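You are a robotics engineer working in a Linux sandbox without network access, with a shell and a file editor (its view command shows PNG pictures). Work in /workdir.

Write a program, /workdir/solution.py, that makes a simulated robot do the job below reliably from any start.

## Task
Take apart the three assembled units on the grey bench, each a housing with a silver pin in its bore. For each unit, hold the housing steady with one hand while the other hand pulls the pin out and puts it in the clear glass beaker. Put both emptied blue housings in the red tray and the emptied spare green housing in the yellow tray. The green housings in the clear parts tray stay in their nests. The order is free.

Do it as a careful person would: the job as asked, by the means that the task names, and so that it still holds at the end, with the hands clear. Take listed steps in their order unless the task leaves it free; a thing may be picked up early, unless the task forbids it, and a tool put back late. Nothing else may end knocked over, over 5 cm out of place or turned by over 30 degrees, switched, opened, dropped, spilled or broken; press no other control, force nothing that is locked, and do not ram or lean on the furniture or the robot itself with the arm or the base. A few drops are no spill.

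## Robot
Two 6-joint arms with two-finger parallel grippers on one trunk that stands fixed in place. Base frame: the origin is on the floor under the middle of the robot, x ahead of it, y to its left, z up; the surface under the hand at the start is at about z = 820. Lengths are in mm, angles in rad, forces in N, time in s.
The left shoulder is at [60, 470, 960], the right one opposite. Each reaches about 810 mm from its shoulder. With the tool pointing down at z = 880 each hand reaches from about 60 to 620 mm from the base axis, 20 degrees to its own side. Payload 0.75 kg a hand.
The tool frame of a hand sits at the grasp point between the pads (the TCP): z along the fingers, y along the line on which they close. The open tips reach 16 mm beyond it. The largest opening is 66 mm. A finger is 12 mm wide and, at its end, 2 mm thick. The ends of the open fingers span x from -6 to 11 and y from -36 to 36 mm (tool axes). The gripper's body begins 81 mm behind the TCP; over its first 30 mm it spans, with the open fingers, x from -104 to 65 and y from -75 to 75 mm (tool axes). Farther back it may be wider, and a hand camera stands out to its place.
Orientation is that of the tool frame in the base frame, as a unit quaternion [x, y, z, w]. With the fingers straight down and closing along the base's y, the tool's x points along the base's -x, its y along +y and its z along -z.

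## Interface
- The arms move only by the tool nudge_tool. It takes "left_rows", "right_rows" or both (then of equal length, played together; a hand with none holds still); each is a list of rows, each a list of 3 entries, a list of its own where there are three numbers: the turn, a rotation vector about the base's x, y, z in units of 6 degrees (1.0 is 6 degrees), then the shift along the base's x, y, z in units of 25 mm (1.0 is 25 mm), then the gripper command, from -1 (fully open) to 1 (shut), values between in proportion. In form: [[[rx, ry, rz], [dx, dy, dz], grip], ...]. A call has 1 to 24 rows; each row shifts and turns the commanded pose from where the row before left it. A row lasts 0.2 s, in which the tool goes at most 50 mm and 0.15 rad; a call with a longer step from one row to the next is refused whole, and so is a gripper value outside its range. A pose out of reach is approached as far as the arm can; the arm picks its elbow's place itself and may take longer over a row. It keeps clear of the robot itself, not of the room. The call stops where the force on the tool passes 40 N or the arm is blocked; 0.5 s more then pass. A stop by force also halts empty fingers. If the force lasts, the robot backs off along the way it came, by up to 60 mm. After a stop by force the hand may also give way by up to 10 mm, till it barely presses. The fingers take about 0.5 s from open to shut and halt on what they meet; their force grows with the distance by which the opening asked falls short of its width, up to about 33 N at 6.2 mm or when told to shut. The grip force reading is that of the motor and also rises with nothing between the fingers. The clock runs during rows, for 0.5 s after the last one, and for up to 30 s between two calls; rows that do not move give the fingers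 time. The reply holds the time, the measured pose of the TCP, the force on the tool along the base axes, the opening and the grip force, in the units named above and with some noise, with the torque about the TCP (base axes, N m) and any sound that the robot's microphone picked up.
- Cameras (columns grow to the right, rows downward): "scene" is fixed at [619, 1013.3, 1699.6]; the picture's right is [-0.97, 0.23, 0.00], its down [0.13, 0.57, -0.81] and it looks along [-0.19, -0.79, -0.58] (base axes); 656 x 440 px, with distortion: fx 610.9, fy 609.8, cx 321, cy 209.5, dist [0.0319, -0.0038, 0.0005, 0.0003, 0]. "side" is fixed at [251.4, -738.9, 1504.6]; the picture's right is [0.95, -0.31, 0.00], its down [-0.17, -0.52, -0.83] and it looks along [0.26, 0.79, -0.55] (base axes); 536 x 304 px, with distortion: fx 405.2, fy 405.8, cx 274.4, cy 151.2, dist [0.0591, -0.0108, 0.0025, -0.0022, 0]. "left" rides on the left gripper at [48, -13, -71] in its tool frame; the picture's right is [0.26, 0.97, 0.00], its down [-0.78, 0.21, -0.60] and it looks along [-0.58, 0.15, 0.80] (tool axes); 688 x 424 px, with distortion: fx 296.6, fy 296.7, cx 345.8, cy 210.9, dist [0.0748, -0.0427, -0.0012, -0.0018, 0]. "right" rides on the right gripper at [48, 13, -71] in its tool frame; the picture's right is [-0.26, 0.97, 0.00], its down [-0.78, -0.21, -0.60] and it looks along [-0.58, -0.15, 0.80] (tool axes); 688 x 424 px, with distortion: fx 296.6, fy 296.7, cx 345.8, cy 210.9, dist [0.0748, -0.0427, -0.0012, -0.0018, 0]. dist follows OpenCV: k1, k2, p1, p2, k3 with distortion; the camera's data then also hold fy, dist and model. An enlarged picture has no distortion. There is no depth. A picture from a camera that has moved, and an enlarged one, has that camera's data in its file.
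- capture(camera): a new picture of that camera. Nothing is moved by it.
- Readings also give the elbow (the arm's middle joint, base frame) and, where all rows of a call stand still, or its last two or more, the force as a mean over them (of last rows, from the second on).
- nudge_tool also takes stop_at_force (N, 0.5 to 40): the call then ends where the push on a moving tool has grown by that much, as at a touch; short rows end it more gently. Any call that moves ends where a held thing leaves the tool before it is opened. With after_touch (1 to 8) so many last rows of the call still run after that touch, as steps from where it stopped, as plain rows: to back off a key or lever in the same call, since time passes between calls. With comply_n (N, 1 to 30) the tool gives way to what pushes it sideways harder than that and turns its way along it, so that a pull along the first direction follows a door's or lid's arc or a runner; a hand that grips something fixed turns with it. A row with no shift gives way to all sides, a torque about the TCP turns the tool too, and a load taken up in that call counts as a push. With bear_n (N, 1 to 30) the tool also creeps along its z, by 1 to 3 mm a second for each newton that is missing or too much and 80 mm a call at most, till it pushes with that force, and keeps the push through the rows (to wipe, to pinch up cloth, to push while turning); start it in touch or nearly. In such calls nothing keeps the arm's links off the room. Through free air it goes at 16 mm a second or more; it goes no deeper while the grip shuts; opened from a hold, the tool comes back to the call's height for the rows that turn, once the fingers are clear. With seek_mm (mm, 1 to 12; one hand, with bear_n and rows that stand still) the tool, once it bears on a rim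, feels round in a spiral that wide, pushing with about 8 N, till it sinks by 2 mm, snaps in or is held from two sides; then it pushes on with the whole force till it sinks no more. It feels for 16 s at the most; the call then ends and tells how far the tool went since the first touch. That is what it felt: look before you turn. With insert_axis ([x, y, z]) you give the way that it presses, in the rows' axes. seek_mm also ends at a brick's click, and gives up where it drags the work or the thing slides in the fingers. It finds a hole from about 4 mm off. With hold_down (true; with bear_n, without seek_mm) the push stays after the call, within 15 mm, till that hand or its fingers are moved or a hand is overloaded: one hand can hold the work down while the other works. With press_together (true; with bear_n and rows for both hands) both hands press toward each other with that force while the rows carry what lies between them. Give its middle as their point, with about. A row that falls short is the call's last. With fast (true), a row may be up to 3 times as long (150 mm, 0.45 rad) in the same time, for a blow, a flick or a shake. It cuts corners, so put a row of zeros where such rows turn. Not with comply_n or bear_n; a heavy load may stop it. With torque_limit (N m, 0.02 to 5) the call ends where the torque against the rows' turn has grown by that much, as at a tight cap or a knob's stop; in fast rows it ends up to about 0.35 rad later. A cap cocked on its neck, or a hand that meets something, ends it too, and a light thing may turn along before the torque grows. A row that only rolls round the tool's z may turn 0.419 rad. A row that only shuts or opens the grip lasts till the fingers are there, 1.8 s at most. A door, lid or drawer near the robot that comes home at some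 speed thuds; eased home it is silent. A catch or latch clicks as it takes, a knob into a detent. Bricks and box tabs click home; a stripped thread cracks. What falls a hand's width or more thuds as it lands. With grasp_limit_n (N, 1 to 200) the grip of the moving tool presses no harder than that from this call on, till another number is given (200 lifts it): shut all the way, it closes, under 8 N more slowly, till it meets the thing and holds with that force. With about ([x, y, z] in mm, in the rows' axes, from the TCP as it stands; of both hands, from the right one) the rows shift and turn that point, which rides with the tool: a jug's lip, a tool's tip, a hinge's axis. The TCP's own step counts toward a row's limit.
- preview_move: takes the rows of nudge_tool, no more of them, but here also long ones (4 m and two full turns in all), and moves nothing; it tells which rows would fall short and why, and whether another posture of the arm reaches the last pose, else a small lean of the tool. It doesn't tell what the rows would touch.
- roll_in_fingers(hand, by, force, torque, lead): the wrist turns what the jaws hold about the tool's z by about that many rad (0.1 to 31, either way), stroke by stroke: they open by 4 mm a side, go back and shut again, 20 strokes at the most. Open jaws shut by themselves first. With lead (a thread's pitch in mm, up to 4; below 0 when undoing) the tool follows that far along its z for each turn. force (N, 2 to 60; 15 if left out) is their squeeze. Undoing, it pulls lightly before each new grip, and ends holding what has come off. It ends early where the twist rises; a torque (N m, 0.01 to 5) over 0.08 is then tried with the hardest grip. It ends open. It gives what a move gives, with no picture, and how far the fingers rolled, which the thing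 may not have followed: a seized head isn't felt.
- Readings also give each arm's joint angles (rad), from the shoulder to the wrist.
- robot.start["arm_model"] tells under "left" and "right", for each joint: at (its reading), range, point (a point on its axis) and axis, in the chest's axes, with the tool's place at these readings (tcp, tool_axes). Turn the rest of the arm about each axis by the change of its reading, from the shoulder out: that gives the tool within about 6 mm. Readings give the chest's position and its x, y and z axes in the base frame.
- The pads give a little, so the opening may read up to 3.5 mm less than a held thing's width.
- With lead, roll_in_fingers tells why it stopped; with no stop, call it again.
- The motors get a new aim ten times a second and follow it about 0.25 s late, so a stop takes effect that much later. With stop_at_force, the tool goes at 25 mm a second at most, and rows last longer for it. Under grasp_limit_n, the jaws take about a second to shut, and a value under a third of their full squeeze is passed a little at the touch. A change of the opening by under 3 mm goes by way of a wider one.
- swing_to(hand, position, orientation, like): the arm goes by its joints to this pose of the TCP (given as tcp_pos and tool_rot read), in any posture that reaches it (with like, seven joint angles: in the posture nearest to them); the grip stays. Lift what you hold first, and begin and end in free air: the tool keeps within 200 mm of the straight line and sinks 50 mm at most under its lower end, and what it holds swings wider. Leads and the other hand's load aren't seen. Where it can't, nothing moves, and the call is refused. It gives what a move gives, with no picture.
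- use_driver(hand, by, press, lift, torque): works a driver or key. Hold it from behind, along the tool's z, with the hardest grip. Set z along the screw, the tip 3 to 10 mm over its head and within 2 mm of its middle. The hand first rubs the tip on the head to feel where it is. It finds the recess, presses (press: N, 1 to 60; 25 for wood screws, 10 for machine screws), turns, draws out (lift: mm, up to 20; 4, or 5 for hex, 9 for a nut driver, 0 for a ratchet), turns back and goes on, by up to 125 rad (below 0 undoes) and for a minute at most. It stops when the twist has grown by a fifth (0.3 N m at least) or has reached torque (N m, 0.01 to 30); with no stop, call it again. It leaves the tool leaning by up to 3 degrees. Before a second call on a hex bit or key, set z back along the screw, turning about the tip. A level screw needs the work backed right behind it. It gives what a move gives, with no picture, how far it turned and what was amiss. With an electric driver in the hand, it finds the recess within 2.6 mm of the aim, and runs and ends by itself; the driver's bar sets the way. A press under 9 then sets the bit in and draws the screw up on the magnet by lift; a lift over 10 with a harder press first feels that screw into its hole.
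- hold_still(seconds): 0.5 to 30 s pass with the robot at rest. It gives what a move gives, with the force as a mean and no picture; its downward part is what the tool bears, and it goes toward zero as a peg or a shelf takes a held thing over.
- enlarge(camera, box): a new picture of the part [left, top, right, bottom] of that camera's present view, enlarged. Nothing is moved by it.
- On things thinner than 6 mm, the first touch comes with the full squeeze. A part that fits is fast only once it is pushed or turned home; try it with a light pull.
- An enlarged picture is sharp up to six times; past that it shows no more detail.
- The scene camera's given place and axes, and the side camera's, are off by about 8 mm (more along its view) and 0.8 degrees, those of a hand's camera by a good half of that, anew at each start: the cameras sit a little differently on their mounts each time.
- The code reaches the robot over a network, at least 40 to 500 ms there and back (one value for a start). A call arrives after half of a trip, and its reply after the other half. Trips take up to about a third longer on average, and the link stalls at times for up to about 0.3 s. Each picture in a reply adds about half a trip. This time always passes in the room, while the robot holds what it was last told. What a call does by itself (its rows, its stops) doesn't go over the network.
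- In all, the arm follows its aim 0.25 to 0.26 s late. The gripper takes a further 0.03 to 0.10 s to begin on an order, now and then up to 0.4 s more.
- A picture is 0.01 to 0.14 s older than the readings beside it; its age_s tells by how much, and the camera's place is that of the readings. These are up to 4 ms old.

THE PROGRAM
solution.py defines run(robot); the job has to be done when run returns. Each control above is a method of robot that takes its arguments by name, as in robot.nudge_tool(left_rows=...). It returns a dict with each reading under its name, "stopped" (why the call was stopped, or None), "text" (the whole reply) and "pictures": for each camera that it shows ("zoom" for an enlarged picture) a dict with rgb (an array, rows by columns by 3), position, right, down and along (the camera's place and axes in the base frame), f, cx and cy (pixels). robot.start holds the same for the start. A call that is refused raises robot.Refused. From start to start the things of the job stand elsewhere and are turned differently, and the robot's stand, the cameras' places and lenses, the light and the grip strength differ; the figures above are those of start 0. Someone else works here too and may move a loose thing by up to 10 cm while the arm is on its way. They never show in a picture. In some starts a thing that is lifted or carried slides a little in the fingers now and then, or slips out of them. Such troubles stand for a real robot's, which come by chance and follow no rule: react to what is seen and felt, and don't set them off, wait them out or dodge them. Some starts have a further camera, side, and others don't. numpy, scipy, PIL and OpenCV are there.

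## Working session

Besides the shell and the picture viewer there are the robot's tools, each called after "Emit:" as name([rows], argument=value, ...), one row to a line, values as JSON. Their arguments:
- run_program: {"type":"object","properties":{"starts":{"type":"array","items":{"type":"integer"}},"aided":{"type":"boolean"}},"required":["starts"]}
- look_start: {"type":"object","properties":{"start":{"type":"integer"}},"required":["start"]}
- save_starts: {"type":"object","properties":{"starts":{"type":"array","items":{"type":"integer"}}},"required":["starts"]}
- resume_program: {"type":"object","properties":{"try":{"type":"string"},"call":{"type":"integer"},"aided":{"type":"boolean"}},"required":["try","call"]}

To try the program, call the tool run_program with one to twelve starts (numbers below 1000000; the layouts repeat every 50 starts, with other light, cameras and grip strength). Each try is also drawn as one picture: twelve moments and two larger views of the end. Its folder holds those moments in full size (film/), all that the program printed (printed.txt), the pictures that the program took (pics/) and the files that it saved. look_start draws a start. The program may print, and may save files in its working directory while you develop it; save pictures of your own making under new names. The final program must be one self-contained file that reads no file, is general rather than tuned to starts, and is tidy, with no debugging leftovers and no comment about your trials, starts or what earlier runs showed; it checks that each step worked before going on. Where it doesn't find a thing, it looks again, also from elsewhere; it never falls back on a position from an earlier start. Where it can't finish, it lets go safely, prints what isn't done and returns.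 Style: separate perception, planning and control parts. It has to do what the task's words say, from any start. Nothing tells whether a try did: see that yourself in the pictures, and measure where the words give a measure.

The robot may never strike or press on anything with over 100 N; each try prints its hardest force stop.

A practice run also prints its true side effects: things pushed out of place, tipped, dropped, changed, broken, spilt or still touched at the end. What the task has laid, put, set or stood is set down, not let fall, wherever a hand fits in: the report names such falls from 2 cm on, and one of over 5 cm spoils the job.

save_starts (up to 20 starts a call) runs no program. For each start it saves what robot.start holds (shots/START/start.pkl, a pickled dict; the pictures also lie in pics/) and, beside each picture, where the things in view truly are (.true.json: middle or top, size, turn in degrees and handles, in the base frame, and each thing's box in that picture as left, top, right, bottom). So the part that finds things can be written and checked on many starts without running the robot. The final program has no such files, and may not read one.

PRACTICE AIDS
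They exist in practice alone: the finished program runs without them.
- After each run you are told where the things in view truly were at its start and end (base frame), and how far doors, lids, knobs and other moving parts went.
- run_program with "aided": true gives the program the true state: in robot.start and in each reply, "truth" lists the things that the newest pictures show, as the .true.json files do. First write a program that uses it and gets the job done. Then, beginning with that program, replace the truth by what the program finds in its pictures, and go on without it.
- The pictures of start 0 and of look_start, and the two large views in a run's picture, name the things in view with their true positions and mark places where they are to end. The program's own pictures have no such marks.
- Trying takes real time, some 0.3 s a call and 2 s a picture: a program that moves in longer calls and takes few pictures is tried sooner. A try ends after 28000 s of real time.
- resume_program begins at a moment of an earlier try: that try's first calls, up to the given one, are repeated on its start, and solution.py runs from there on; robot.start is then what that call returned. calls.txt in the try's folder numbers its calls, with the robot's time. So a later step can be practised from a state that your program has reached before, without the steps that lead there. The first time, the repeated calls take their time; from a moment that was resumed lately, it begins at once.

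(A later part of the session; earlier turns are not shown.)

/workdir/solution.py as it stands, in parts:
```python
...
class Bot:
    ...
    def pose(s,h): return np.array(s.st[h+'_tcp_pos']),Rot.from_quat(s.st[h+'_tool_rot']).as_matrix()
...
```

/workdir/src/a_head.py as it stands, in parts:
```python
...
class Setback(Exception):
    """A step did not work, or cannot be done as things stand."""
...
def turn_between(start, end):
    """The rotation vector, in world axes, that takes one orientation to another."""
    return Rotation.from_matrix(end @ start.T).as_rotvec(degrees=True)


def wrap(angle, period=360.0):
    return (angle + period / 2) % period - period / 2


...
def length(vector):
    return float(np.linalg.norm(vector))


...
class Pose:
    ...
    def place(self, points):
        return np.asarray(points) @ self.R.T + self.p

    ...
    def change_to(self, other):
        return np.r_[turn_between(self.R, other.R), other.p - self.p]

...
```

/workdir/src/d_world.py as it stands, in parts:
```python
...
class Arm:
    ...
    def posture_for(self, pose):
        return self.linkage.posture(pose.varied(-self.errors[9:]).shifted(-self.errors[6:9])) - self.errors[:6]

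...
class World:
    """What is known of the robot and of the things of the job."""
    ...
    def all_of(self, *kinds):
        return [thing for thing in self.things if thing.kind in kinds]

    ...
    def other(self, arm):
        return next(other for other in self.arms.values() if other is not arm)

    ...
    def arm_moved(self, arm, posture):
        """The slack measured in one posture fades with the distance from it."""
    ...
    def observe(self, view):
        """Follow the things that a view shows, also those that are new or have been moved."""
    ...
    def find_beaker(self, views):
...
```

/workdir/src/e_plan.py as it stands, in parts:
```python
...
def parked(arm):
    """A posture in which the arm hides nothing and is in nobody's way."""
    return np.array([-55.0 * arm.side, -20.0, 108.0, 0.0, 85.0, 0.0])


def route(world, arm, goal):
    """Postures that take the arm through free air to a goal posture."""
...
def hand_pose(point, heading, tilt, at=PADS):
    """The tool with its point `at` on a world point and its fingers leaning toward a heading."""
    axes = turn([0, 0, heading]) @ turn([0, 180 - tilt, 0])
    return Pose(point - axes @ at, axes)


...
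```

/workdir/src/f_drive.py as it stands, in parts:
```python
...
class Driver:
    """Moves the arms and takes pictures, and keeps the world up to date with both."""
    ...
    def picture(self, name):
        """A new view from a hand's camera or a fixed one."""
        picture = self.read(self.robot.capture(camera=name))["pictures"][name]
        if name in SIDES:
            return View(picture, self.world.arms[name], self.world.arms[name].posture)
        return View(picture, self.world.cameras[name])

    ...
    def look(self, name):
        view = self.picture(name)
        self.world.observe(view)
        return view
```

```bash
cd /workdir; cat src/e_plan.py
```

```text
# ======================================================================================
# Planning: room to move
# ======================================================================================

LOWEST_JOINTS = np.array([-170.0, -90.0, 14.0, -168.0, 8.0, -172.0])
HIGHEST_JOINTS = np.array([170.0, 80.5, 163.0, 168.0, 124.0, 172.0])
CLUTTER_HEIGHT = 68.0  # of the switch boxes and plugs that stand beside the trays
BARE_AHEAD, BARE_ASIDE = 125.0, 255.0  # how far from the units' middle the bench is free of them
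EXTENT = {"blue": (29, 24, 57), "green": (29, 24, 48), "beaker": (40, 40, 95),
          "red": (63, 95, 35), "yellow": (63, 95, 35)}
TRAVEL_GAP = 22.0


def skin(corners, spacing):
    """Points spread over the surface of a convex part."""
    points = []
    for first, second, third in corners[ConvexHull(corners).simplices]:
        count = int(max(length(second - first), length(third - first), length(third - second)) / spacing * 1.5) + 1
        points += [first + (i * (second - first) + j * (third - first)) / count
                   for i in range(count + 1) for j in range(count + 1 - i)]
    points = np.vstack([corners, points])
    return points[np.unique(np.round(points / spacing), axis=0, return_index=True)[1]]


@functools.lru_cache(maxsize=None)
def hand_skin(side):
    """Surface points of a shut hand in the tool frame, and which way each moves as it opens."""
    def finger(sign, *sections):
        return np.vstack([box(xs, sign * np.array(ys), [z]) for z, xs, ys in sections])

    end, middle = (TIPS[2], (-1.3, 8.7), (0, 1.7)), (-30, (-18, 19), (4, 24))
    root, foot = (-48, (-26, 30), (6, 26)), (-72, (-17, 23), (6, 26))
    outer_camera = ((-36, -113), (-36, -132), (-68, -135), (-106, -121), (-106, -114), (-96, -93), (-55, -110))
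    body = [box((-17, 23), (-75, 75), (-70, -96)),
            np.vstack([box((-22, 26), (-75, 75), (-93, -98)), box((-30, 36), (-30, 30), (-93, -98))]),
            box((-38, 16), (-20, 20), (-82, -135)),
            box((-22, 22), (-28, 28), (-130, -215)),
            box((20, 65), np.array([-11, 11]) - 15 * side, (-67, -89)),
            np.vstack([box([x], (-22, 22), [z]) for x, z in outer_camera])]
    parts = [(skin(part, 9.0), 0) for part in body]
    for sign in (-1, 1):
        parts += [(skin(finger(sign, end, middle), 3.5), sign), (skin(finger(sign, middle, root, foot), 8.0), sign)]
    return (np.vstack([points for points, _ in parts]),
            np.concatenate([np.full(len(points), sign) for points, sign in parts]))


def hand_points(arm, opening):
    points, signs = hand_skin(arm.side)
    return points + np.outer(signs, [0, opening / 2, 0])


FOREARM_SKIN = np.vstack([circle(30.0, z, 10) for z in np.arange(0, FOREARM + 30, 20)])
HOUSING_SKIN = {colour: np.vstack([skin(part, 6.0) for part in SOLIDS[colour]]) for colour in TRAY_FOR}
PIN_SKIN = {colour: skin(PIN_SOLID[colour], 6.0) for colour in TRAY_FOR}


def arm_cloud(arm, posture, opening):
    """The hand and forearm, ready for distance queries."""
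    forearm = arm.linkage.forearm(posture + arm.errors[:6]).place(FOREARM_SKIN)
    return cKDTree(np.vstack([arm.pose_at(posture).place(hand_points(arm, opening)), forearm]))


def rectangle_gap(points, size_x, size_y, radius):
    over = np.abs(points[:, :2]) - [size_x / 2 - radius, size_y / 2 - radius]
    return np.hypot(*np.maximum(over, 0).T) + np.minimum(over.max(1), 0) - radius


def thing_gap(thing, points):
    """The least distance of points, given in a thing's frame, from its walls and top."""
    def prism(sideways, top):
        above = points[:, 2] - top
        return (np.hypot(np.maximum(sideways, 0), np.maximum(above, 0))
                + np.minimum(np.maximum(sideways, above), 0)).min()

    radius = np.hypot(points[:, 0], points[:, 1])
    if thing.kind == "beaker":
        return prism(np.maximum(BEAKER_BORE - radius, radius - BEAKER_SPOUT), BEAKER_HEIGHT + 1)
    if thing.kind not in TRAY_FOR:
        inset = TRAY_TAPER * np.clip(1 - points[:, 2] / TRAY_HEIGHT, 0, 1) + 1
        return prism(np.abs(rectangle_gap(points, TRAY_WIDTH, TRAY_LENGTH, 12) + inset) - 1.5, TRAY_HEIGHT)
    return min(prism(rectangle_gap(points, FLANGE_LENGTH, FLANGE_WIDTH, 8), FLANGE_HEIGHT),
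               prism(radius - BOSS_RADIUS[thing.kind], BOSS_HEIGHT[thing.kind]),
               prism(radius - PIN_RADIUS, PIN_LENGTH[thing.kind] * thing.with_pin))


def allowed(posture, spare=4.0):
    return bool(np.all(posture > LOWEST_JOINTS + spare) and np.all(posture < HIGHEST_JOINTS - spare / 2))


def strain(posture):
    """Grows as the elbow or the wrist comes close to straight, where the arm is hard to steer."""
    return max(0, 38 - posture[2]) / 10 + max(0, 28 - posture[4]) / 10 + abs(posture[3]) / 200


def straight(arm, poses, step=12.0):
    """The postures that take the fingertips along straight lines from the first pose to the last."""
    postures = []
    for start, end in zip(poses, poses[1:]):
        tips = start.place(TIPS)
        shift, rotation = end.place(TIPS) - tips, turn_between(start.R, end.R)
        count = int(max(length(shift), 3 * length(rotation)) / step) + 1
        postures += [arm.posture_for(start.turned(share * rotation, tips).shifted(share * shift))
                     for share in np.arange(1, count + 1) / count]
    return postures


class Room:
    """The space that one arm has among the things and, if asked, beside the other arm."""

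    def __init__(self, world, arm, without=(), beside_other=False):
        self.arm, self.row = arm, world.row
        self.things = [(thing, thing.footing) for thing in world.things
                       if thing not in without and not thing.carried]
        self.trays = [tray.footing for tray in world.all_of(*TRAY_FOR.values())]
        other = world.other(arm)
        self.partner = arm_cloud(other, other.posture, other.opening) if beside_other else None

    def gap(self, pose, opening, load=None, airborne=False):
        """The hand's clearance, up to 30. Unless airborne, its fingertips and load may be on the bench."""
        own = hand_points(self.arm, opening)
        points = pose.place(own if load is None else np.vstack([own, load]))
        heights = points[:, 2] if airborne else points[:len(own)][own[:, 2] < -25, 2]
        gaps = [30.0, heights.min() - BENCH]
        if self.partner is not None:
            gaps.append(self.partner.query(points, distance_upper_bound=30)[0].min())
        low = points[points[:, 2] < BENCH + BEAKER_HEIGHT + 30]
        for thing, footing in self.things:
            local = footing.local(low)
            close = (np.abs(local) < np.add(EXTENT[thing.kind], 30)).all(1)
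            if close.any():
                gaps.append(thing_gap(thing, local[close]))
        return min(min(gaps), self.clutter_gap(low))

    def clutter_gap(self, points):
        """Away from the units and outside the trays, the bench is not known to be bare."""
        ahead, aside = (points[:, :2] - self.row).T
        points = points[(ahead > BARE_AHEAD) & (np.abs(aside) > BARE_ASIDE)]
        for tray in self.trays if len(points) else ():
            points = points[rectangle_gap(tray.local(points), TRAY_WIDTH, TRAY_LENGTH, 12) > 15]
        return points[:, 2].min(initial=np.inf) - BENCH - CLUTTER_HEIGHT

    def effort(self, poses):
        """The arm's strain in these poses; infinite if one of them is out of reach."""
        postures = [self.arm.posture_for(pose) for pose in poses]
        return max(map(strain, postures)) if all(map(allowed, postures)) else np.inf

    def cost(self, poses, opening, least, load=None):
        """The strain and risk of a straight path; infinite if out of reach or with less than the least gap."""
        if self.effort(poses) == np.inf or self.gap(poses[-1], opening, load) < least:
            return np.inf
        postures = [self.arm.posture_for(poses[0])] + straight(self.arm, poses, 20.0)
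        if not all(map(allowed, postures)) or np.abs(np.diff(postures, axis=0)).max() > 35:
            return np.inf
        narrowest = np.inf
        for posture in postures[::-1]:
            narrowest = min(narrowest, self.gap(self.arm.pose_at(posture), opening, load))
            if narrowest < least:
                return np.inf
        return max(map(strain, postures)) + max(0, least + 8 - narrowest) / 4


def parked(arm):
    """A posture in which the arm hides nothing and is in nobody's way."""
    return np.array([-55.0 * arm.side, -20.0, 108.0, 0.0, 85.0, 0.0])


def route(world, arm, goal):
    """Postures that take the arm through free air to a goal posture."""
    room = Room(world, arm, beside_other=True)

    def gap(posture):
        return room.gap(arm.pose_at(posture), arm.opening, arm.load, airborne=True)

    def between(start, end):
        points = [arm.pose_at(posture).p for posture in np.linspace(start, end, 6)]
        distance = np.linalg.norm(np.diff(points, axis=0), axis=1).sum()
        return list(np.linspace(start, end, int(max(distance / 28, np.abs(end - start).max() / 5)) + 2)[1:])

    def raised(posture, angle):
        return [posture - [0, angle, 0, 0, 0, 0]] if angle else []

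    needed = min(TRAVEL_GAP, gap(arm.posture) - 2, gap(goal) - 2)
    best = (-np.inf, None)
    for detour in ([], [parked(arm)]):
        for first, last in ((0, 0), (0, 8), (8, 0), (8, 8), (16, 16), (26, 26)):
            stops = [arm.posture] + raised(arm.posture, first) + detour + raised(goal, last) + [goal]
            postures = [posture for pair in zip(stops, stops[1:]) for posture in between(*pair)]
            narrowest = min(map(gap, postures))
            if narrowest >= needed:
                return postures
            best = max(best, (narrowest, postures), key=lambda option: option[0])
    if best[0] < min(6.0, needed - 4):
        raise Setback(f"the {arm.name} arm has no free way")
    return best[1]


# ======================================================================================
# Planning: grips and placements
# ======================================================================================

FLANGE_GRIP, FLANGE_TILT = 15.5, 46.0  # how far before the bore the holder's fingertips stay; its lean
PIN_GRIP = 9.0  # how far below its top a pin is gripped
PIN_TILTS = (42, 47, 52, 57, 62)  # a steeper hand would meet the holder
PIN_OPENING, BOSS_OPENING, RELEASE_OPENING = 46.0, 58.0, 29.5
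PULL = 14.0  # how far a pin's foot is lifted above the bore
SPOTS = [17.0 * along(heading) for heading in (0, 120, -120)]  # where the pins stand in the beaker


@dataclass(eq=False)
class Reach:
    """An arm's way to a thing: tool poses in the frame of the thing's footing. The hand looks from the
    first stop, works at the last, and leaves by way of the exits."""
    arm: Arm
    stops: list
    opening: float
    cost: float
    exits: tuple = ()


def cheapest(options, work_out):
    """The cheapest result of work_out(*details) over (bound, *details); no result costs less than its bound."""
    best = None
    for bound, *details in sorted(options, key=lambda option: option[0]):
        if bound == np.inf or (best and bound > best.cost - 0.15):
            break
        result = work_out(*details)
        if result and result.cost < (best.cost if best else np.inf):
            best = result
    return best


def hand_pose(point, heading, tilt, at=PADS):
    """The tool with its point `at` on a world point and its fingers leaning toward a heading."""
    axes = turn([0, 0, heading]) @ turn([0, 180 - tilt, 0])
    return Pose(point - axes @ at, axes)


def holding_upright(grip, point, heading):
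    """The tool that faces a heading and has what it holds at `grip` upright on a point."""
    held = grip.inverse()
    return standing(*point[:2], heading + 90 - bearing(held.R[:, 1]), point[2]) @ held


def headings(arm, point, widest, step):
    """Headings round the one straight away from the shoulder."""
    return bearing(point - arm.linkage.shoulder) + np.arange(-widest, widest + 1, step)


def approach(room, footing, grasp, opening, extra=0.0, least=6.0):
    """A reach that ends in a grasp pose and starts where the hand's camera shows the thing."""
    ahead = grasp.R[:, 2]
    near = grasp.shifted(12 * UP - 22 * ahead)
    cost = room.cost([near, grasp], opening, least)
    for lean, back, up in ((16, 70, 25), (16, 40, 65), (6, 85, 20), (6, 20, 80)) if cost < np.inf else ():
        hover = grasp.turned(lean * grasp.R[:, 1], grasp.place(TIPS)).shifted(up * UP - back * ahead)
        if room.cost([hover, near], opening, least + 3) < np.inf:
            return Reach(room.arm, [footing.inverse() @ pose for pose in (hover, near, grasp)], opening, cost + extra)
    return None


def plan_hold(world, arm, unit, footing):
    """The way to pinch one end of the flange, which leaves the pin free for the other hand."""
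    room = Room(world, arm, [unit])
    options = []
    for end, skew in itertools.product((0, 180), (0, -7, 7, -13, 13)):
        heading = footing.yaw + end
        if abs(wrap(heading + 90 * arm.side)) < 75:
            tips = footing.p - FLANGE_GRIP * along(heading) + FLANGE_HEIGHT * UP
            grasp = hand_pose(tips, heading + skew, FLANGE_TILT, TIPS)
            options.append((room.effort([grasp]) + (skew / 10) ** 2, grasp, (skew / 10) ** 2))
    return cheapest(options, lambda grasp, extra: approach(room, footing, grasp, FULL_OPENING, extra))


def plan_pull(world, arm, unit, footing, hold, tilt_costs):
    """The way to grip the pin near its top and lift it clear of the bore, beside the holder."""
    room = Room(world, arm, [unit])
    holder = arm_cloud(hold.arm, hold.arm.posture_for(footing @ hold.stops[-1]), FLANGE_WIDTH)
    hand = hand_points(arm, PIN_OPENING)
    point = footing.p + (PIN_LENGTH[unit.kind] - PIN_GRIP) * UP

    def crowding(poses):
        gap = min(holder.query(pose.place(hand), distance_upper_bound=21)[0].min() for pose in poses)
        return max(0, 20 - gap) / 3 if gap > 11 else np.inf

    def work_out(grasp, exits, tilt):
        leaving = room.cost([grasp] + exits, 2 * PIN_RADIUS, 6.0, grasp.local(footing.place(PIN_SKIN[unit.kind])))
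        reach = approach(room, footing, grasp, PIN_OPENING) if leaving < np.inf else None
        if reach:
            reach.cost = (max(reach.cost, leaving) + tilt_costs[tilt]
                          + crowding([footing @ pose for pose in reach.stops] + exits))
            reach.exits = [footing.inverse() @ pose for pose in exits]
        return reach

    options = []
    for tilt, heading in itertools.product(tilt_costs, headings(arm, point, 48, 12)):
        grasp = hand_pose(point, heading, tilt)
        lifted = grasp.shifted((BOSS_HEIGHT[unit.kind] + PULL) * UP)
        exits = [lifted, lifted.shifted(35 * UP - 30 * along(heading))]
        effort = room.effort([grasp] + exits)
        if effort < np.inf:
            options.append((effort + tilt_costs[tilt] + crowding([grasp]), grasp, exits, tilt))
    return cheapest(options, work_out)


def plan_drop(world, arm, colour, grip, spots, beside_other=False):
    """The way that lowers a pin, held at `grip` in the tool frame, deepest into the beaker."""
    beaker = world.the("beaker")
    centre = standing(*beaker.pose.p[:2])
    room = Room(world, arm, [beaker], beside_other)
    pin = grip.place(PIN_SKIN[colour])
    fingers = hand_points(arm, RELEASE_OPENING)
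    fingers = fingers[fingers[:, 2] > -60]

    def leaning(pose, lean):
        return pose.turned(-lean * pose.R[:, 1], pose.place(PADS))

    def work_out(spot, heading, foot, lean, extra):
        above, inside, down = (holding_upright(grip, centre.p + share * spot + height * UP, heading) for
                               share, height in ((0.3, BEAKER_HEIGHT + 13), (0.7, max(foot + 8, 68)), (1, foot)))
        above = leaning(above, lean)
        stops = [above.shifted(8 * UP - 60 * along(heading)), above, leaning(inside, lean / 3), down]
        cost = room.cost(stops, RELEASE_OPENING, 10.0, pin) + extra
        return Reach(arm, [centre.inverse() @ pose for pose in stops], RELEASE_OPENING, cost)

    options = []
    for spot, heading in itertools.product(spots, headings(arm, centre.p, 48, 12)):
        standing_there = holding_upright(grip, centre.p + spot, heading)
        if room.effort([standing_there.shifted(60 * UP)]) == np.inf:
            continue
        points, foot = centre.local(standing_there.place(fingers)), 80.0
        while foot > BEAKER_FLOOR + 2 and thing_gap(beaker, points + (foot - 2) * UP) > 2.0:
            foot -= 2
        for lean in (0, 6, 12):
            effort = room.effort([leaning(standing_there.shifted((BEAKER_HEIGHT + 13) * UP - 0.7 * spot), lean)])
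            extra = foot / 5 + lean / 8
            options.append((effort + extra, spot, heading, foot, lean, extra))
    return cheapest(options, work_out)


def boss_grasps(arm, housing, tilts):
    point = housing.footing.p + (FLANGE_HEIGHT + 10) * UP
    return [(hand_pose(point, heading, tilt), tilt) for tilt in tilts for heading in headings(arm, point, 60, 20)]


@dataclass(eq=False)
class Parting:
    """How a unit is taken apart; if there is a slide, it first takes the unit to the footing."""
    unit: Thing
    footing: Pose
    hold: Reach
    pull: Reach
    cost: float
    slide: Reach = None


class PartingPlanner:
    """Chooses the next unit, which hand holds it and which pulls, and where to slide it if need be."""

    def __init__(self, world, spots_for):
        self.world = world
        self.units = [unit for unit in world.all_of(*TRAY_FOR) if unit.with_pin]
        self.tilt_costs = {}
        for colour, arm in itertools.product({unit.kind for unit in self.units}, world.arms.values()):
            drops = {tilt: plan_drop(world, arm, colour,
                                     hand_pose((PIN_LENGTH[colour] - PIN_GRIP) * UP, 0, tilt).inverse(),
                                     spots_for(colour)) for tilt in PIN_TILTS}
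            self.tilt_costs[colour, arm] = {tilt: drop.cost for tilt, drop in drops.items() if drop}

    def next(self):
        in_place = [(0, unit, unit.footing) for unit in self.units]
        return cheapest(in_place, self.at) or self.after_slide()

    def at(self, unit, footing):
        def with_puller(puller):
            hold = plan_hold(self.world, self.world.other(puller), unit, footing)
            pull = hold and plan_pull(self.world, puller, unit, footing, hold, self.tilt_costs[unit.kind, puller])
            return pull and Parting(unit, footing, hold, pull, hold.cost + pull.cost)

        return cheapest([(min(self.tilt_costs[unit.kind, arm].values(), default=np.inf), arm)
                         for arm in self.world.arms.values()], with_puller)

    def after_slide(self):
        def work_out(unit, goal, effort):
            parting = self.at(unit, goal) if self.free_to_slide(unit, goal) else None
            if parting:
                parting.slide, parting.cost = self.slide_grip(unit, goal), parting.cost + effort
            return parting if parting and parting.slide else None

        options = []
        for unit in self.units:
            start, square = unit.footing, wrap(90 - unit.footing.yaw, 180)
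            least = min(min(self.tilt_costs[unit.kind, arm].values(), default=np.inf) for arm in self.world.arms.values())
            for dx, dy, twist in itertools.product((0, -22, -44, 30), (0, -35, 35, -70, 70, -120, 120, -180, 180),
                                                   (square, square - 25, square + 25)):
                effort = length([dx, dy, twist]) / 40
                if start.p[0] + dx > self.world.row[0] - 50:
                    goal = standing(start.p[0] + dx, start.p[1] + dy, start.yaw + twist)
                    options.append((least + 2.5 + effort, unit, goal, effort))
        return cheapest(options, work_out)

    def free_to_slide(self, unit, goal):
        change = unit.footing.change_to(goal)
        points = np.vstack([unit.footing.varied(share * change).place(HOUSING_SKIN[unit.kind][::3])
                            for share in np.linspace(0.2, 1, 9)])
        return all(thing_gap(thing, thing.footing.local(points)) > 10
                   for thing in self.world.things if thing is not unit)

    def slide_grip(self, unit, goal):
        start = unit.footing

        def work_out(room, grasp):
            reach = approach(room, start, grasp, BOSS_OPENING)
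            if reach:
                reach.cost += room.cost([grasp] + [goal @ pose for pose in reach.stops[::-1]], BOSS_OPENING, 6.0)
            return reach

        rooms = [Room(self.world, arm, [unit]) for arm in self.world.arms.values()]
        return cheapest([(room.effort([grasp]) + room.effort([goal @ start.inverse() @ grasp]), room, grasp)
                         for room in rooms for grasp, _ in boss_grasps(room.arm, unit, (15, 30))], work_out)


def plan_set_down(world, arm, housing, grip):
    """The way that sets a housing, held at `grip` in the tool frame, on the floor of its tray."""
    tray = world.the(TRAY_FOR[housing.kind])
    footing = tray.footing
    room = Room(world, arm, [housing])
    load, opening = grip.place(HOUSING_SKIN[housing.kind]), 2 * BOSS_RADIUS[housing.kind] + 12
    more_to_come = any(not lies_in(other, tray) for other in world.all_of(housing.kind) if other is not housing)

    def work_out(stops):
        return Reach(arm, [footing.inverse() @ pose for pose in stops], opening, room.cost(stops, opening, 5.0, load))

    options = []
    for x, y in itertools.product((0, -14, 14), (-46, 46) if more_to_come else (0, -25, 25, -48, 48)):
        spot = footing.place([x, y, TRAY_FLOOR])
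        for heading in headings(arm, spot, 60, 20):
            down = holding_upright(grip, spot, heading)
            stops = [down.shifted((TRAY_HEIGHT + 35) * UP - 25 * along(heading)), down.shifted((TRAY_HEIGHT + 12) * UP), down]
            options.append((room.effort(stops), stops))
    return cheapest(options, work_out)


def plan_pick_up(world, housing):
    """The grip on an empty housing's boss from which its tray can be reached best."""
    tray = world.the(TRAY_FOR[housing.kind])
    for arm in sorted(world.arms.values(), key=lambda arm: length(tray.pose.p - arm.linkage.shoulder)):
        room = Room(world, arm, [housing])

        @functools.lru_cache(maxsize=None)
        def placing_cost(tilt):
            placing = plan_set_down(world, arm, housing, hand_pose((FLANGE_HEIGHT + 10) * UP, 0, tilt).inverse())
            return placing.cost if placing else np.inf

        def work_out(grasp):
            pick = approach(room, housing.footing, grasp, BOSS_OPENING)
            placing = pick and plan_set_down(world, arm, housing, pick.stops[-1].inverse())
            return placing and Reach(arm, pick.stops, pick.opening, pick.cost + placing.cost)

        best = cheapest([(room.effort([grasp]) + placing_cost(tilt) + 0.3, grasp)
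                         for grasp, tilt in boss_grasps(arm, housing, (12, 22, 31, 39))], work_out)
        if best:
            return best
    return None


def lies_in(housing, tray):
    return rectangle_gap(tray.footing.local([housing.pose.p]), TRAY_WIDTH, TRAY_LENGTH, 12)[0] < -15
```

```bash
cd /workdir; cat dev/load.py dev/t_plan.py dev/cat.py; cat dev/lib0.py; cat dev/e5.py; ls shots/0 shots/0/pics; cat shots/0/pics/*scene.true.json | head -80; ls runs/008_start12 runs/008_start12/pics
```

```text
import glob,pickle,json,sys,time
exec(''.join(open(f).read() for f in sorted(glob.glob('/workdir/src/[a-y]_*.py'))))
np.set_printoptions(precision=1,suppress=True,linewidth=220)
KIND={'bearing housing':'blue','spare bearing housing':'green','reject tray':'red','hold tray':'yellow','lab beaker':'beaker'}
def true_things(s):
    T={}
    for f in glob.glob(f'/workdir/shots/{s}/pics/*.true.json'):
        for t in json.load(open(f))['things']:
            if t['name'] in KIND and (t['centre'][2]<850 or 'beaker' in t['name']): T[t['name'],tuple(t['centre'])]=t
    return [(KIND[t['name']],standing(*t['centre'][:2],t['yaw'])) for k,t in sorted(T.items())]
def true_world(s):
    S=pickle.load(open(f'/workdir/shots/{s}/start.pkl','rb')); w=World(S)
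    for k,p in true_things(s): w.add(k,p)
    w.row=np.mean([u.pose.p[:2] for u in w.all_of('green','blue')],0)
    for a in w.arms.values(): a.posture=parked(a)
    return w
exec(open('/workdir/dev/load.py').read())
def desc(r,f): 
    g=f@r.stops[-1]; z=g.R[:,2]; return f'{r.arm.name[0].upper()} h{bearing(z):.0f} t{np.degrees(np.arccos(-z[2])):.0f} c{r.cost:.1f}'
for s in eval(sys.argv[1]):
    w=true_world(s); t0=time.time(); free=[0,1,2]; B=w.the('beaker').pose.p
    print(s,'beaker',B[:2],[int(length((B-a.linkage.shoulder)[:2])) for a in w.arms.values()],flush=True)
    sp=lambda c:[SPOTS[k] for k in ([k for k in free if (k==0)==(c=='green')] or free)]
    for it in range(3):
        pp=PartingPlanner(w,sp); P=pp.next()
        if not P: print('   STUCK',[(u.kind,u.pose.p[:2]) for u in pp.units],[(k[0],k[1].name,list(v)) for k,v in pp.tilt_costs.items()]); break
        u=P.unit; hold,pull=P.hold,P.pull
        if P.slide: print(f'   slide {u.kind} {u.pose.p[:2]} -> {P.footing.p[:2]} {P.footing.yaw:.0f} {desc(P.slide,u.footing)} {time.time()-t0:.0f}s'); w.put(u,P.footing,NUDGED)
        f=u.footing
        hold.arm.posture=hold.arm.posture_for(f@hold.stops[-1]); hold.arm.opening=48; g=pull.stops[-1].inverse()
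        d2=plan_drop(w,pull.arm,u.kind,g,sp(u.kind),True)
        d=plan_drop(w,pull.arm,u.kind,g,sp(u.kind),False); u.with_pin=False; hold.arm.posture=parked(hold.arm)
        ft=(d.stops[-1]@g).p; spot=min(free,key=lambda k:length(SPOTS[k]-ft)); free.remove(spot)
        line=f'   {u.kind:5s} {f.p[:2]} c{P.cost:.1f} hold {desc(hold,f)} | pull {desc(pull,f)} | drop {desc(d,standing(0,0))} spot {spot} foot {ft[2]:.0f} stay {d2 and round(d2.cost,1)} {time.time()-t0:.0f}s'
        pk=plan_pick_up(w,u)
        if not pk: print(line,' NO PICK'); w.things.remove(u); continue
        g=pk.stops[-1].inverse(); sd=plan_set_down(w,pk.arm,u,g); tf=w.the(TRAY_FOR[u.kind]).footing
        print(line,f'| pick {desc(pk,f)} set {desc(sd,tf)} {(sd.stops[-1]@g).p[:2]} {time.time()-t0:.0f}s',flush=True); w.put(u,tf@sd.stops[-1]@g,NUDGED)
import sys,cv2,numpy as np
# usage: cat.py out ncols scale files...
out=sys.argv[1]; n=int(sys.argv[2]); sc=float(sys.argv[3]); fs=sys.argv[4:]
ims=[cv2.imread(f) for f in fs]
ims=[cv2.resize(i,None,fx=sc,fy=sc,interpolation=cv2.INTER_AREA) for i in ims]
h=max(i.shape[0] for i in ims); w=max(i.shape[1] for i in ims)
M=np.zeros((h*((len(ims)+n-1)//n),w*n,3),np.uint8)
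for k,i in enumerate(ims):
    cv2.putText(i,fs[k].split('/')[-1][:-4],(3,12),0,0.4,(0,255,255),1)
    M[k//n*h:k//n*h+i.shape[0],k%n*w:k%n*w+i.shape[1]]=i
cv2.imwrite(out,M)
import numpy as np, pickle, cv2
from scipy.spatial.transform import Rotation as Rot
np.set_printoptions(precision=1,suppress=True,linewidth=200)
SH={'left':np.array([60,470,960.]),'right':np.array([60,-470,960.])}
def proj(p,X):
    d=np.asarray(X,float)-p['position']; z=d@p['along']
    return np.array([p['cx']+p['f']*(d@p['right'])/z, p['cy']+p['f']*(d@p['down'])/z])
def tool_rot(head,tilt,roll=0):
    """head: azimuth the fingers lean toward (deg), tilt from vertical (deg)"""
    R0=np.array([[-1,0,0],[0,1,0],[0,0,-1.]])
    return Rot.from_euler('z',head,degrees=True).as_matrix()@Rot.from_euler('y',-tilt,degrees=True).as_matrix()@R0@Rot.from_euler('z',roll,degrees=True).as_matrix()
def heading(h,P):
    d=np.asarray(P)[:2]-SH[h][:2]; return np.degrees(np.arctan2(d[1],d[0]))
class Bot:
    def __init__(s,robot):
        s.r=robot; s.st=dict(robot.start); s.grip={'left':-1,'right':-1}; s.log=[]
    def upd(s,r,tag=''):
        s.st.update({k:v for k,v in r.items() if k!='pictures'}); 
        e={k:v for k,v in s.st.items() if k not in('pictures','arm_model')}; e['tag']=tag; e['pictures']=r.get('pictures',{}); s.log.append(e)
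        if r.get('stopped'): print('STOP',r['stopped'])
        for k in r:
            if 'sound' in k or 'hear' in k or 'micro' in k: print('SOUND',k,r[k])
        return r
    def pose(s,h): return np.array(s.st[h+'_tcp_pos']),Rot.from_quat(s.st[h+'_tool_rot']).as_matrix()
    def rel(s,h,dp,rv=(0,0,0),step=35,astep=0.12,n=None,**kw):
        dp=np.asarray(dp,float); rv=np.asarray(rv,float)
        n=n or int(max(1,np.ceil(np.linalg.norm(dp)/step),np.ceil(np.linalg.norm(rv)/astep)))
        row=[(rv/n/np.radians(6)).tolist(),(dp/n/25).tolist(),s.grip[h]]
        while n>0:
            r=s.upd(s.r.nudge_tool(**{h+'_rows':[row]*min(n,24)},**kw)); n-=24
            if r['stopped']: break
        return r
    def go(s,h,P,R=None,it=2,**kw):
        for i in range(it):
            p,R0=s.pose(h); rv=np.zeros(3) if R is None else Rot.from_matrix(R@R0.T).as_rotvec()
            if i and np.linalg.norm(P-p)<1.5 and np.linalg.norm(rv)<0.01: break
            r=s.rel(h,np.asarray(P)-p,rv,**kw)
            if r['stopped']: break
        return r
    def setgrip(s,h,g,n=1,**kw):
        s.grip[h]=g; return s.upd(s.r.nudge_tool(**{h+'_rows':[[[0,0,0],[0,0,0],g]]*n},**kw))
    def cap(s,cam,tag=''): return s.upd(s.r.capture(camera=cam),tag)['pictures'][cam]
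    def zoom(s,cam,X,half_mm,tag=''):
        p=s.r.start['pictures'][cam] if cam in('scene','side') else None
        u,v=proj(p,X); k=half_mm*p['f']/np.linalg.norm(np.asarray(X)-p['position']); H,W=p['rgb'].shape[:2]
        box=[int(max(0,u-k*W/H)),int(max(0,v-k)),int(min(W,u+k*W/H)),int(min(H,v+k))]
        return s.upd(s.r.enlarge(camera=cam,box=box),tag)['pictures']['zoom']
    def show(s,h,t=''):
        print(t,h,np.array(s.st[h+'_tcp_pos']),'F',np.array(s.st[h+'_wrist_force']),'w',s.st[h+'_grip_width'],'gf',s.st[h+'_gripper_force'],'q',np.round(s.st[h+'_joint angles'],2).tolist())
    def save(s): pickle.dump(s.log,open('log.pkl','wb'))
    def truth(s,name): return [t for t in s.st['truth'] if t['name']==name]
def run(robot):
    b=Bot(robot); b.err={}
    try:
        b.mount={h:calib(robot.start,h,robot.start['pictures'][h]) for h in SH}
        T=robot.start['truth']
        us=sorted([np.array([*t['centre'][:2],820.]) for t in T if 'aluminium pin' in t['name']],key=lambda u:u[1])
        U=us[0]; H,Pn='right','left'
        b.go('left',np.array([230,330,1050.]),it=1)
        RH=tool_rot(80,46); hp=-68; RP=tool_rot(hp,44)
        b.go(H,U+[-20,-60,130],tool_rot(70,35),it=1); arm_error(b,H)
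        RH=tool_rot(90,46)
        G=U+np.array([0,-16,3.5])
        tip_to(b,H,G-RH[:,2]*70,RH,it=2); b.show(H); arm_error(b,H)
        tip_to(b,H,G-RH[:,2]*25+[0,0,10],RH,it=3,step=20); b.cap(H,'pre'); b.show(H)
        tip_to(b,H,G+[0,0,2],RH,it=3,step=10); b.show(H); print('tip',tip(b,H)-U); b.cap(H,'pre2')
        b.rel(H,[0,0,-4],n=2); b.show(H); print('tip',tip(b,H)-U)
        b.setgrip(H,1); b.show(H,'shut'); tr(b); b.cap(H,'shut'); b.zoom('scene',U+[0,0,30],90); b.zoom('side',U+[0,0,30],90)
        G=U+[0,0,57-13]
        tip_to.__globals__['x']=0
        b.go(Pn,G-RP[:,2]*130+[0,0,20],RP,it=1); b.show(Pn); arm_error(b,Pn)
        b.grip[Pn]=width(46)
        tip_to(b,Pn,G-RP[:,2]*50,RP,it=2,along=12); b.show(Pn); arm_error(b,Pn)
        r=tip_to(b,Pn,G,RP,it=3,step=10,along=10); b.show(Pn); print(r['text'][:300]); b.cap(Pn,'pre');b.cap(H,'pre'); b.zoom('scene',U+[0,0,30],120); b.zoom('side',U+[0,0,30],120)
        b.setgrip(Pn,1); b.show(Pn,'shut'); tr(b)
        for k in range(4):
            r=b.rel(Pn,[0,0,12],n=2); b.show(Pn); b.show(H); print(r['text'][:100] if r['stopped'] else '')
        tr(b); b.cap(Pn,'held'); b.cap(H,'held'); b.zoom('scene',U+[0,0,30],120)
        b.rel(Pn,-RP[:,2]*80+[0,0,40]); b.cap(Pn,'away')
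        b.setgrip(H,-1); b.rel(H,-RH[:,2]*60+[0,0,20]); tr(b); b.cap(H,'empty')
    finally: b.save()
shots/0:
pics
start.pkl

shots/0/pics:
000_left.json
000_left.png
000_left.true.json
000_right.json
000_right.png
000_right.true.json
000_scene.json
000_scene.png
000_scene.true.json
000_side.json
000_side.png
000_side.true.json
{"time_s": 0.0, "things": [{"name": "bearing housing", "centre": [360.0, -150.0, 831.0], "size": [58.0, 48.0, 23.0], "yaw": -90.0, "tilt": 0, "foot_top_z": [820.0, 843.0], "box": [303, 207, 327, 225]}, {"name": "aluminium pin", "centre": [360.0, -150.0, 848.0], "size": [25.0, 25.0, 57.0], "yaw": -90.0, "tilt": 0, "foot_top_z": [820.0, 877.0], "box": [309, 195, 320, 213]}, {"name": "lab beaker", "centre": [569.0, 1.0, 867.0], "size": [75.0, 71.0, 95.0], "yaw": 122.0, "tilt": 0, "foot_top_z": [820.0, 915.0], "box": [217, 226, 254, 281]}, {"name": "bearing housing", "centre": [360.0, -20.0, 831.0], "size": [58.0, 48.0, 23.0], "yaw": -90.0, "tilt": 0, "foot_top_z": [820.0, 843.0], "box": [315, 238, 340, 259]}, {"name": "aluminium pin", "centre": [360.0, -20.0, 848.0], "size": [25.0, 25.0, 57.0], "yaw": -90.0, "tilt": 0, "foot_top_z": [820.0, 877.0], "box": [322, 226, 334, 245]}, {"name": "spare bearing housing", "centre": [360.0, 110.0, 830.0], "size": [58.0, 48.0, 20.0], "yaw": -90.0, "tilt": 0, "foot_top_z": [820.0, 840.0], "box": [329, 276, 357, 297]}, {"name": "short aluminium pin", "centre": [360.0, 110.0, 844.0], "size": [25.0, 25.0, 48.0], "yaw": -90.0, "tilt": 0, "foot_top_z": [820.0, 868.0], "box": [337, 266, 350, 285]}, {"name": "reject tray", "centre": [622.0, -177.0, 837.0], "size": [125.0, 190.0, 35.0], "yaw": -10.0, "tilt": 0, "foot_top_z": [820.0, 855.0], "box": [173, 191, 233, 250]}, {"name": "hold tray", "centre": [478.0, 173.0, 837.0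], "size": [125.0, 190.0, 35.0], "yaw": -177.0, "tilt": 0, "foot_top_z": [820.0, 855.0], "box": [254, 270, 337, 353]}, {"name": "inspect button", "centre": [555.0, 312.0, 880.0], "handles": [[555.0, 312.0, 884.0]], "moves": "slides", "axis": [0.0, 0.0, -1.0], "now": -0.0, "shut_open": [0.0, 4.0], "box": [258, 351, 272, 364]}, {"name": "laptop power plug", "centre": [540.0, -347.0, 865.0], "size": [36.0, 40.0, 43.0], "yaw": 90.0, "tilt": 0, "foot_top_z": [843.0, 886.0], "box": [216, 159, 239, 174]}, {"name": "recipe dial", "centre": [555.0, 367.0, 880.0], "handles": [[555.0, 367.0, 885.0]], "moves": "turns", "axis": [0.0, 0.0, -1.0], "pivot": [555.0, 367.0, 872.0], "now": -45.0, "shut_open": [-45.0, 45.0], "box": [263, 371, 279, 392]}]}runs/008_start12:
calls.txt
film
film.png
log.pkl
pics
printed.txt
solution.py

runs/008_start12/pics:
000_left.json
000_left.png
000_right.json
000_right.png
000_scene.json
000_scene.png
000_side.json
000_side.png
004_right.json
004_right.png
007_right.json
007_right.png
012_right.json
012_right.png
017_right.json
017_right.png
020_scene.json
020_scene.png
021_right.json
021_right.png
022_zoom.json
022_zoom.png
023_zoom.json
023_zoom.png
025_left.json
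025_left.png
029_left.json
029_left.png
034_left.json
034_left.png
035_right.json
035_right.png
036_zoom.json
036_zoom.png
037_zoom.json
037_zoom.png
039_scene.json
039_scene.png
044_scene.json
044_scene.png
045_left.json
045_left.png
046_right.json
046_right.png
047_zoom.json
047_zoom.png
049_left.json
049_left.png
052_scene.json
052_scene.png
053_right.json
053_right.png
```

View /workdir/start0/pics/000_scene.png

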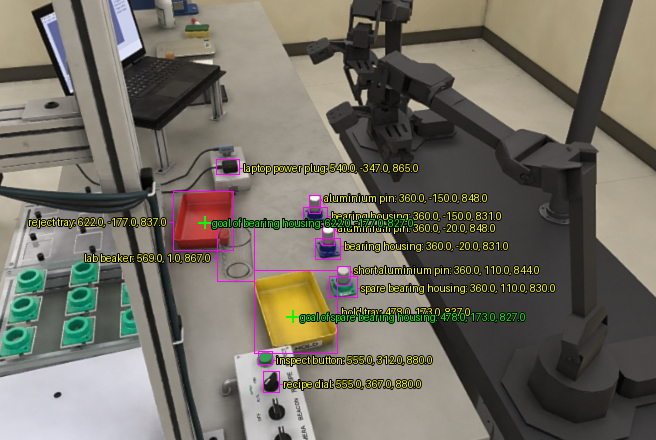

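```bash
cd /workdir
cat > src/g_task.py <<'EOF'
# ======================================================================================
# Control: the steps of the job
# ======================================================================================

# The left hand's fingertips, heading and tilt for the first pictures; the right hand mirrors them.
LOOKOUTS = (((330, 120, 1000), -20, 0), ((330, -20, 990), -65, 20), ((380, 260, 990), -85, 25))


class Job:
    def __init__(self, robot):
        self.world = World(robot.start)
        self.driver = Driver(robot, self.world)
        self.arms = list(self.world.arms.values())
        self.free_spots = list(range(len(SPOTS)))

    # ---- Getting about and looking ----

    def travel(self, arm, pose):
        self.driver.run(arm, route(self.world, arm, arm.posture_for(pose)))

    def park(self, arm):
        if np.abs(arm.posture - parked(arm)).max() > 8:
            self.driver.run(arm, route(self.world, arm, parked(arm)))

    def look_round(self, arm):
        self.park(self.world.other(arm))
        views = []
        for tips, heading, tilt in LOOKOUTS:
            self.travel(arm, hand_pose(np.multiply(tips, [1, arm.side, 1]), heading * arm.side, tilt, TIPS))
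            views.append(self.driver.picture(arm.name))
        return views

    def survey(self):
        world, views = self.world, []
        for arm in self.arms:
            own = self.look_round(arm)
            arm.mount, _ = fit_mount(own, arm.mount)
            for view in own:
                world.arm_moved(arm, view.posture)
                world.observe(view)
            views += own
        self.park(self.arms[-1])
        views += [self.driver.look(name) for name in world.cameras]
        world.find_beaker(views)
        world.row = np.mean([unit.pose.p[:2] for unit in world.all_of(*TRAY_FOR)], 0)


def run(robot):
    job = Job(robot)
    job.survey()
EOF
cat > src/z_dev.py <<'EOF'


# ---------------- development only ----------------
import pickle, time, traceback
np.set_printoptions(precision=1, suppress=True, linewidth=220)
KIND = {'bearing housing': 'blue', 'spare bearing housing': 'green', 'reject tray': 'red', 'hold tray': 'yellow', 'lab beaker': 'beaker'}
LOG = []
LINES = []
def say(*a):
    LINES.append(f'[{len(LOG)}] ' + ' '.join(str(x) for x in a))
    if VERBOSE: print(LINES[-1], flush=True)
VERBOSE = False
class Tap:
    def __init__(s, robot):
        s.r = robot; s.start = robot.start; s.Refused = robot.Refused
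    def __getattr__(s, name):
        def call(**kw):
            try: r = getattr(s.r, name)(**kw)
            except s.Refused as e:
                LOG.append((name, kw, str(e))); say('REFUSED', e); raise
            e = dict(r); e['pictures'] = {k: dict(p, rgb=cv2.imencode('.png', np.asarray(p['rgb'], np.uint8))[1]) for k, p in r.get('pictures', {}).items()} if name in ('capture', 'enlarge') else {}
            LOG.append((name, kw, e))
            if r.get('stopped'): say('STOP', r['text'][:300])
            elif any(w in r.get('text', '') for w in ('sound', 'thud', 'click', 'heard')): say('SOUND', [l for l in r['text'].split('\n') if any(w in l for w in ('sound', 'thud', 'click', 'heard'))])
            return r
        return call
def truth_now():
    for name, kw, e in LOG[::-1]:
        if isinstance(e, dict) and e.get('truth'): return e['truth']
    return []
def vs_truth(thing):
    c = [t for t in truth_now() if KIND.get(t['name']) == thing.kind]
    if not c: return ''
    t = min(c, key=lambda t: length(np.array(t['centre'][:2]) - thing.pose.p[:2]))
    d = thing.pose.p[:2] - t['centre'][:2]
    return f"d{d} y{wrap(thing.pose.yaw - t['yaw'], 180):.0f}" if thing.kind != 'beaker' else f'd{d}'
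def wrapm(cls, name, after=None, before=None):
    f = getattr(cls, name)
    def g(*a, **k):
        if before: before(*a, **k)
        r = f(*a, **k)
        if after: after(r, *a, **k)
        return r
    setattr(cls, name, g)
def camname(view): return getattr(view.camera, 'name', 'fixed')
wrapm(World, 'observe', after=lambda r, w, v: say('  see', camname(v), ' | '.join(f'{t.kind} {t.pose.p} {vs_truth(t)}' for t in w.things if t.seen_in is v)))
wrapm(World, 'find_beaker', after=lambda r, w, v: say('  beaker', [(t.pose.p, vs_truth(t)) for t in w.all_of('beaker')]))
wrapm(World, 'put', before=lambda w, t, p, s: say('  put', t.kind, t.pose.p, '->', p.p, round(p.yaw)))
_fit_mount = fit_mount
def fit_mount(views, nominal):
    m, share = _fit_mount(views, nominal); say('  mount', nominal.change_to(m), round(share, 2)); return m, share
def _setback(s, msg):
    Exception.__init__(s, msg); say('SETBACK', msg)
Setback.__init__ = _setback
for _n in [n for n, f in vars(Job).items() if callable(f) and not n.startswith('_') and n not in ('travel', 'park', 'spots_for')]:
    wrapm(Job, _n, before=lambda j, *a, _n=_n, **k: say(_n.upper(), *[getattr(x, 'name', None) or getattr(x, 'kind', None) or getattr(getattr(x, 'arm', None), 'name', '') for x in a], f'cpu {time.process_time():.0f}'))
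wrapm(Driver, 'set_opening', after=lambda r, d, arm, o: say('  opening', arm.name, o, '->', r))
wrapm(Driver, 'settle', after=lambda r, d, arm, pose, w: say('  settle', arm.name, f'{r:.1f}', arm.pose.place(TIPS) - pose.place(TIPS), turn_between(pose.R, arm.pose.R)))
_run = run
def run(robot):
    try: _run(Tap(robot))
    except Exception: say('CRASH', traceback.format_exc()); print('CRASH')
    finally:
        if not VERBOSE:
            start = dict(robot.start)
            pickle.dump((start, LOG), open('log.pkl', 'wb')); open('trace.txt', 'w').write('\n'.join(LINES) + '\n')
EOF
cat > dev/mk.sh <<'EOF'
#!/bin/bash
# mk.sh [final]
cd /workdir
if [ "$1" = final ]; then cat src/[a-y]_*.py > solution.py; else cat src/[a-z]_*.py > solution.py; fi
python -m py_compile solution.py && rm -rf __pycache__ && wc -l solution.py
EOF
chmod +x dev/mk.sh; dev/mk.sh
```

```text
1487 solution.py
```

Emit:
run_program(starts=[0,3], aided=true)

```text
start 0: the program ran to its end; ended at 32 s after 17 calls; force stops 0; side effects: none; picture: runs/010_start0/film.png
truly, at the start (base frame, mm): bearing housing middle [360.0, -150.0, 831.0], turned -90.0 degrees; aluminium pin middle [360.0, -150.0, 848.0], turned -90.0 degrees; lab beaker middle [569.0, 1.0, 867.0], turned 122.0 degrees; bearing housing middle [360.0, -20.0, 831.0], turned -90.0 degrees; aluminium pin middle [360.0, -20.0, 848.0], turned -90.0 degrees; spare bearing housing middle [360.0, 110.0, 830.0], turned -90.0 degrees; short aluminium pin middle [360.0, 110.0, 844.0], turned -90.0 degrees; reject tray middle [622.0, -177.0, 837.0], turned -10.0 degrees; hold tray middle [478.0, 173.0, 837.0], turned -177.0 degrees; inspect button middle [555.0, 312.0, 880.0], slid to -0.0 (shut 0.0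, open 4.0); laptop power plug middle [540.0, -347.0, 865.0], turned 90.0 degrees; recipe dial middle [555.0, 367.0, 880.0], turned to -45.0 degrees (shut -45.0, open 45.0)
truly, at the end (base frame, mm): bearing housing middle [360.0, -150.0, 831.0], turned -90.0 degrees; aluminium pin middle [360.0, -150.0, 848.0], turned -90.0 degrees; lab beaker middle [569.0, 1.0, 867.0], turned 122.0 degrees; bearing housing middle [360.0, -20.0, 831.0], turned -90.0 degrees; aluminium pin middle [360.0, -20.0, 848.0], turned -90.0 degrees; spare bearing housing middle [360.0, 110.0, 830.0], turned -90.0 degrees; short aluminium pin middle [360.0, 110.0, 844.0], turned -90.0 degrees; reject tray middle [622.0, -177.0, 837.0], turned -10.0 degrees; hold tray middle [478.0, 173.0, 837.0], turned -177.0 degrees; laptop power plug middle [540.0, -347.0, 865.0], turned 90.0 degrees; inspect button middle [555.0, 312.0, 880.0], slid to -0.0 (shut 0.0, open 4.0); camera data plug middle [540.0, -433.0, 877.0], turned 90.0 degrees; recipe dial middle [555.0, 367.0, 880.0], turned to -45.0 degrees (shut -45.0, open 45.0); beacon switch middle [555.0, 422.0, 880.0], turned to 90.0 degrees (shut 0.0, open 90.0)
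truly, parts that move: inspect button slides from 0 (shut) to 4 (open) mm: -0 at the start, -0 to -0 on the way, -0 at the end; recipe dial turns from -45 (shut) to 45 (open) degrees: -45 at the start, -45 to -45 on the way, -45 at the end; beacon switch turns from 0 (shut) to 90 (open) degrees: 90 at the start, 90 to 90 on the way, 90 at the end; camera switch turns from 0 (shut) to 90 (open) degrees: 90 at the start, 90 to 90 on the way, 90 at the end

start 3: the program ran to its end; ended at 33 s after 17 calls; force stops 0; side effects: none; picture: runs/010_start3/film.png
truly, at the start (base frame, mm): bearing housing middle [360.0, -150.0, 831.0], turned -90.0 degrees; aluminium pin middle [360.0, -150.0, 848.0], turned -90.0 degrees; lab beaker middle [485.0, 1.0, 867.0], turned -91.0 degrees; bearing housing middle [360.0, -20.0, 831.0], turned -90.0 degrees; aluminium pin middle [360.0, -20.0, 848.0], turned -90.0 degrees; spare bearing housing middle [360.0, 110.0, 830.0], turned -90.0 degrees; short aluminium pin middle [360.0, 110.0, 844.0], turned -90.0 degrees; reject tray middle [514.0, -178.0, 837.0], turned -8.0 degrees; hold tray middle [594.0, 172.0, 837.0], turned -121.0 degrees; inspect button middle [555.0, 312.0, 880.0], slid to -0.0 (shut 0.0, open 4.0); laptop power plug middle [540.0, -347.0, 865.0], turned 90.0 degrees; recipe dial middle [555.0, 367.0, 880.0], turned to -45.0 degrees (shut -45.0, open 45.0)
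truly, at the end (base frame, mm): bearing housing middle [360.0, -150.0, 831.0], turned -90.0 degrees; aluminium pin middle [360.0, -150.0, 848.0], turned -90.0 degrees; lab beaker middle [485.0, 1.0, 867.0], turned -91.0 degrees; bearing housing middle [360.0, -20.0, 831.0], turned -90.0 degrees; aluminium pin middle [360.0, -20.0, 848.0], turned -90.0 degrees; spare bearing housing middle [360.0, 110.0, 830.0], turned -90.0 degrees; short aluminium pin middle [360.0, 110.0, 844.0], turned -90.0 degrees; reject tray middle [514.0, -178.0, 837.0], turned -8.0 degrees; hold tray middle [594.0, 172.0, 837.0], turned -121.0 degrees; laptop power plug middle [540.0, -347.0, 865.0], turned 90.0 degrees; inspect button middle [555.0, 312.0, 880.0], slid to -0.0 (shut 0.0, open 4.0); recipe dial middle [555.0, 367.0, 880.0], turned to -45.0 degrees (shut -45.0, open 45.0); camera data plug middle [540.0, -433.0, 877.0], turned 90.0 degrees; beacon switch middle [555.0, 422.0, 880.0], turned to 90.0 degrees (shut 0.0, open 90.0)
truly, parts that move: inspect button slides from 0 (shut) to 4 (open) mm: -0 at the start, -0 to -0 on the way, -0 at the end; recipe dial turns from -45 (shut) to 45 (open) degrees: -45 at the start, -45 to -45 on the way, -45 at the end; beacon switch turns from 0 (shut) to 90 (open) degrees: 90 at the start, 90 to 90 on the way, 90 at the end; camera switch turns from 0 (shut) to 90 (open) degrees: 90 at the start, 90 to 90 on the way, 90 at the end
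```

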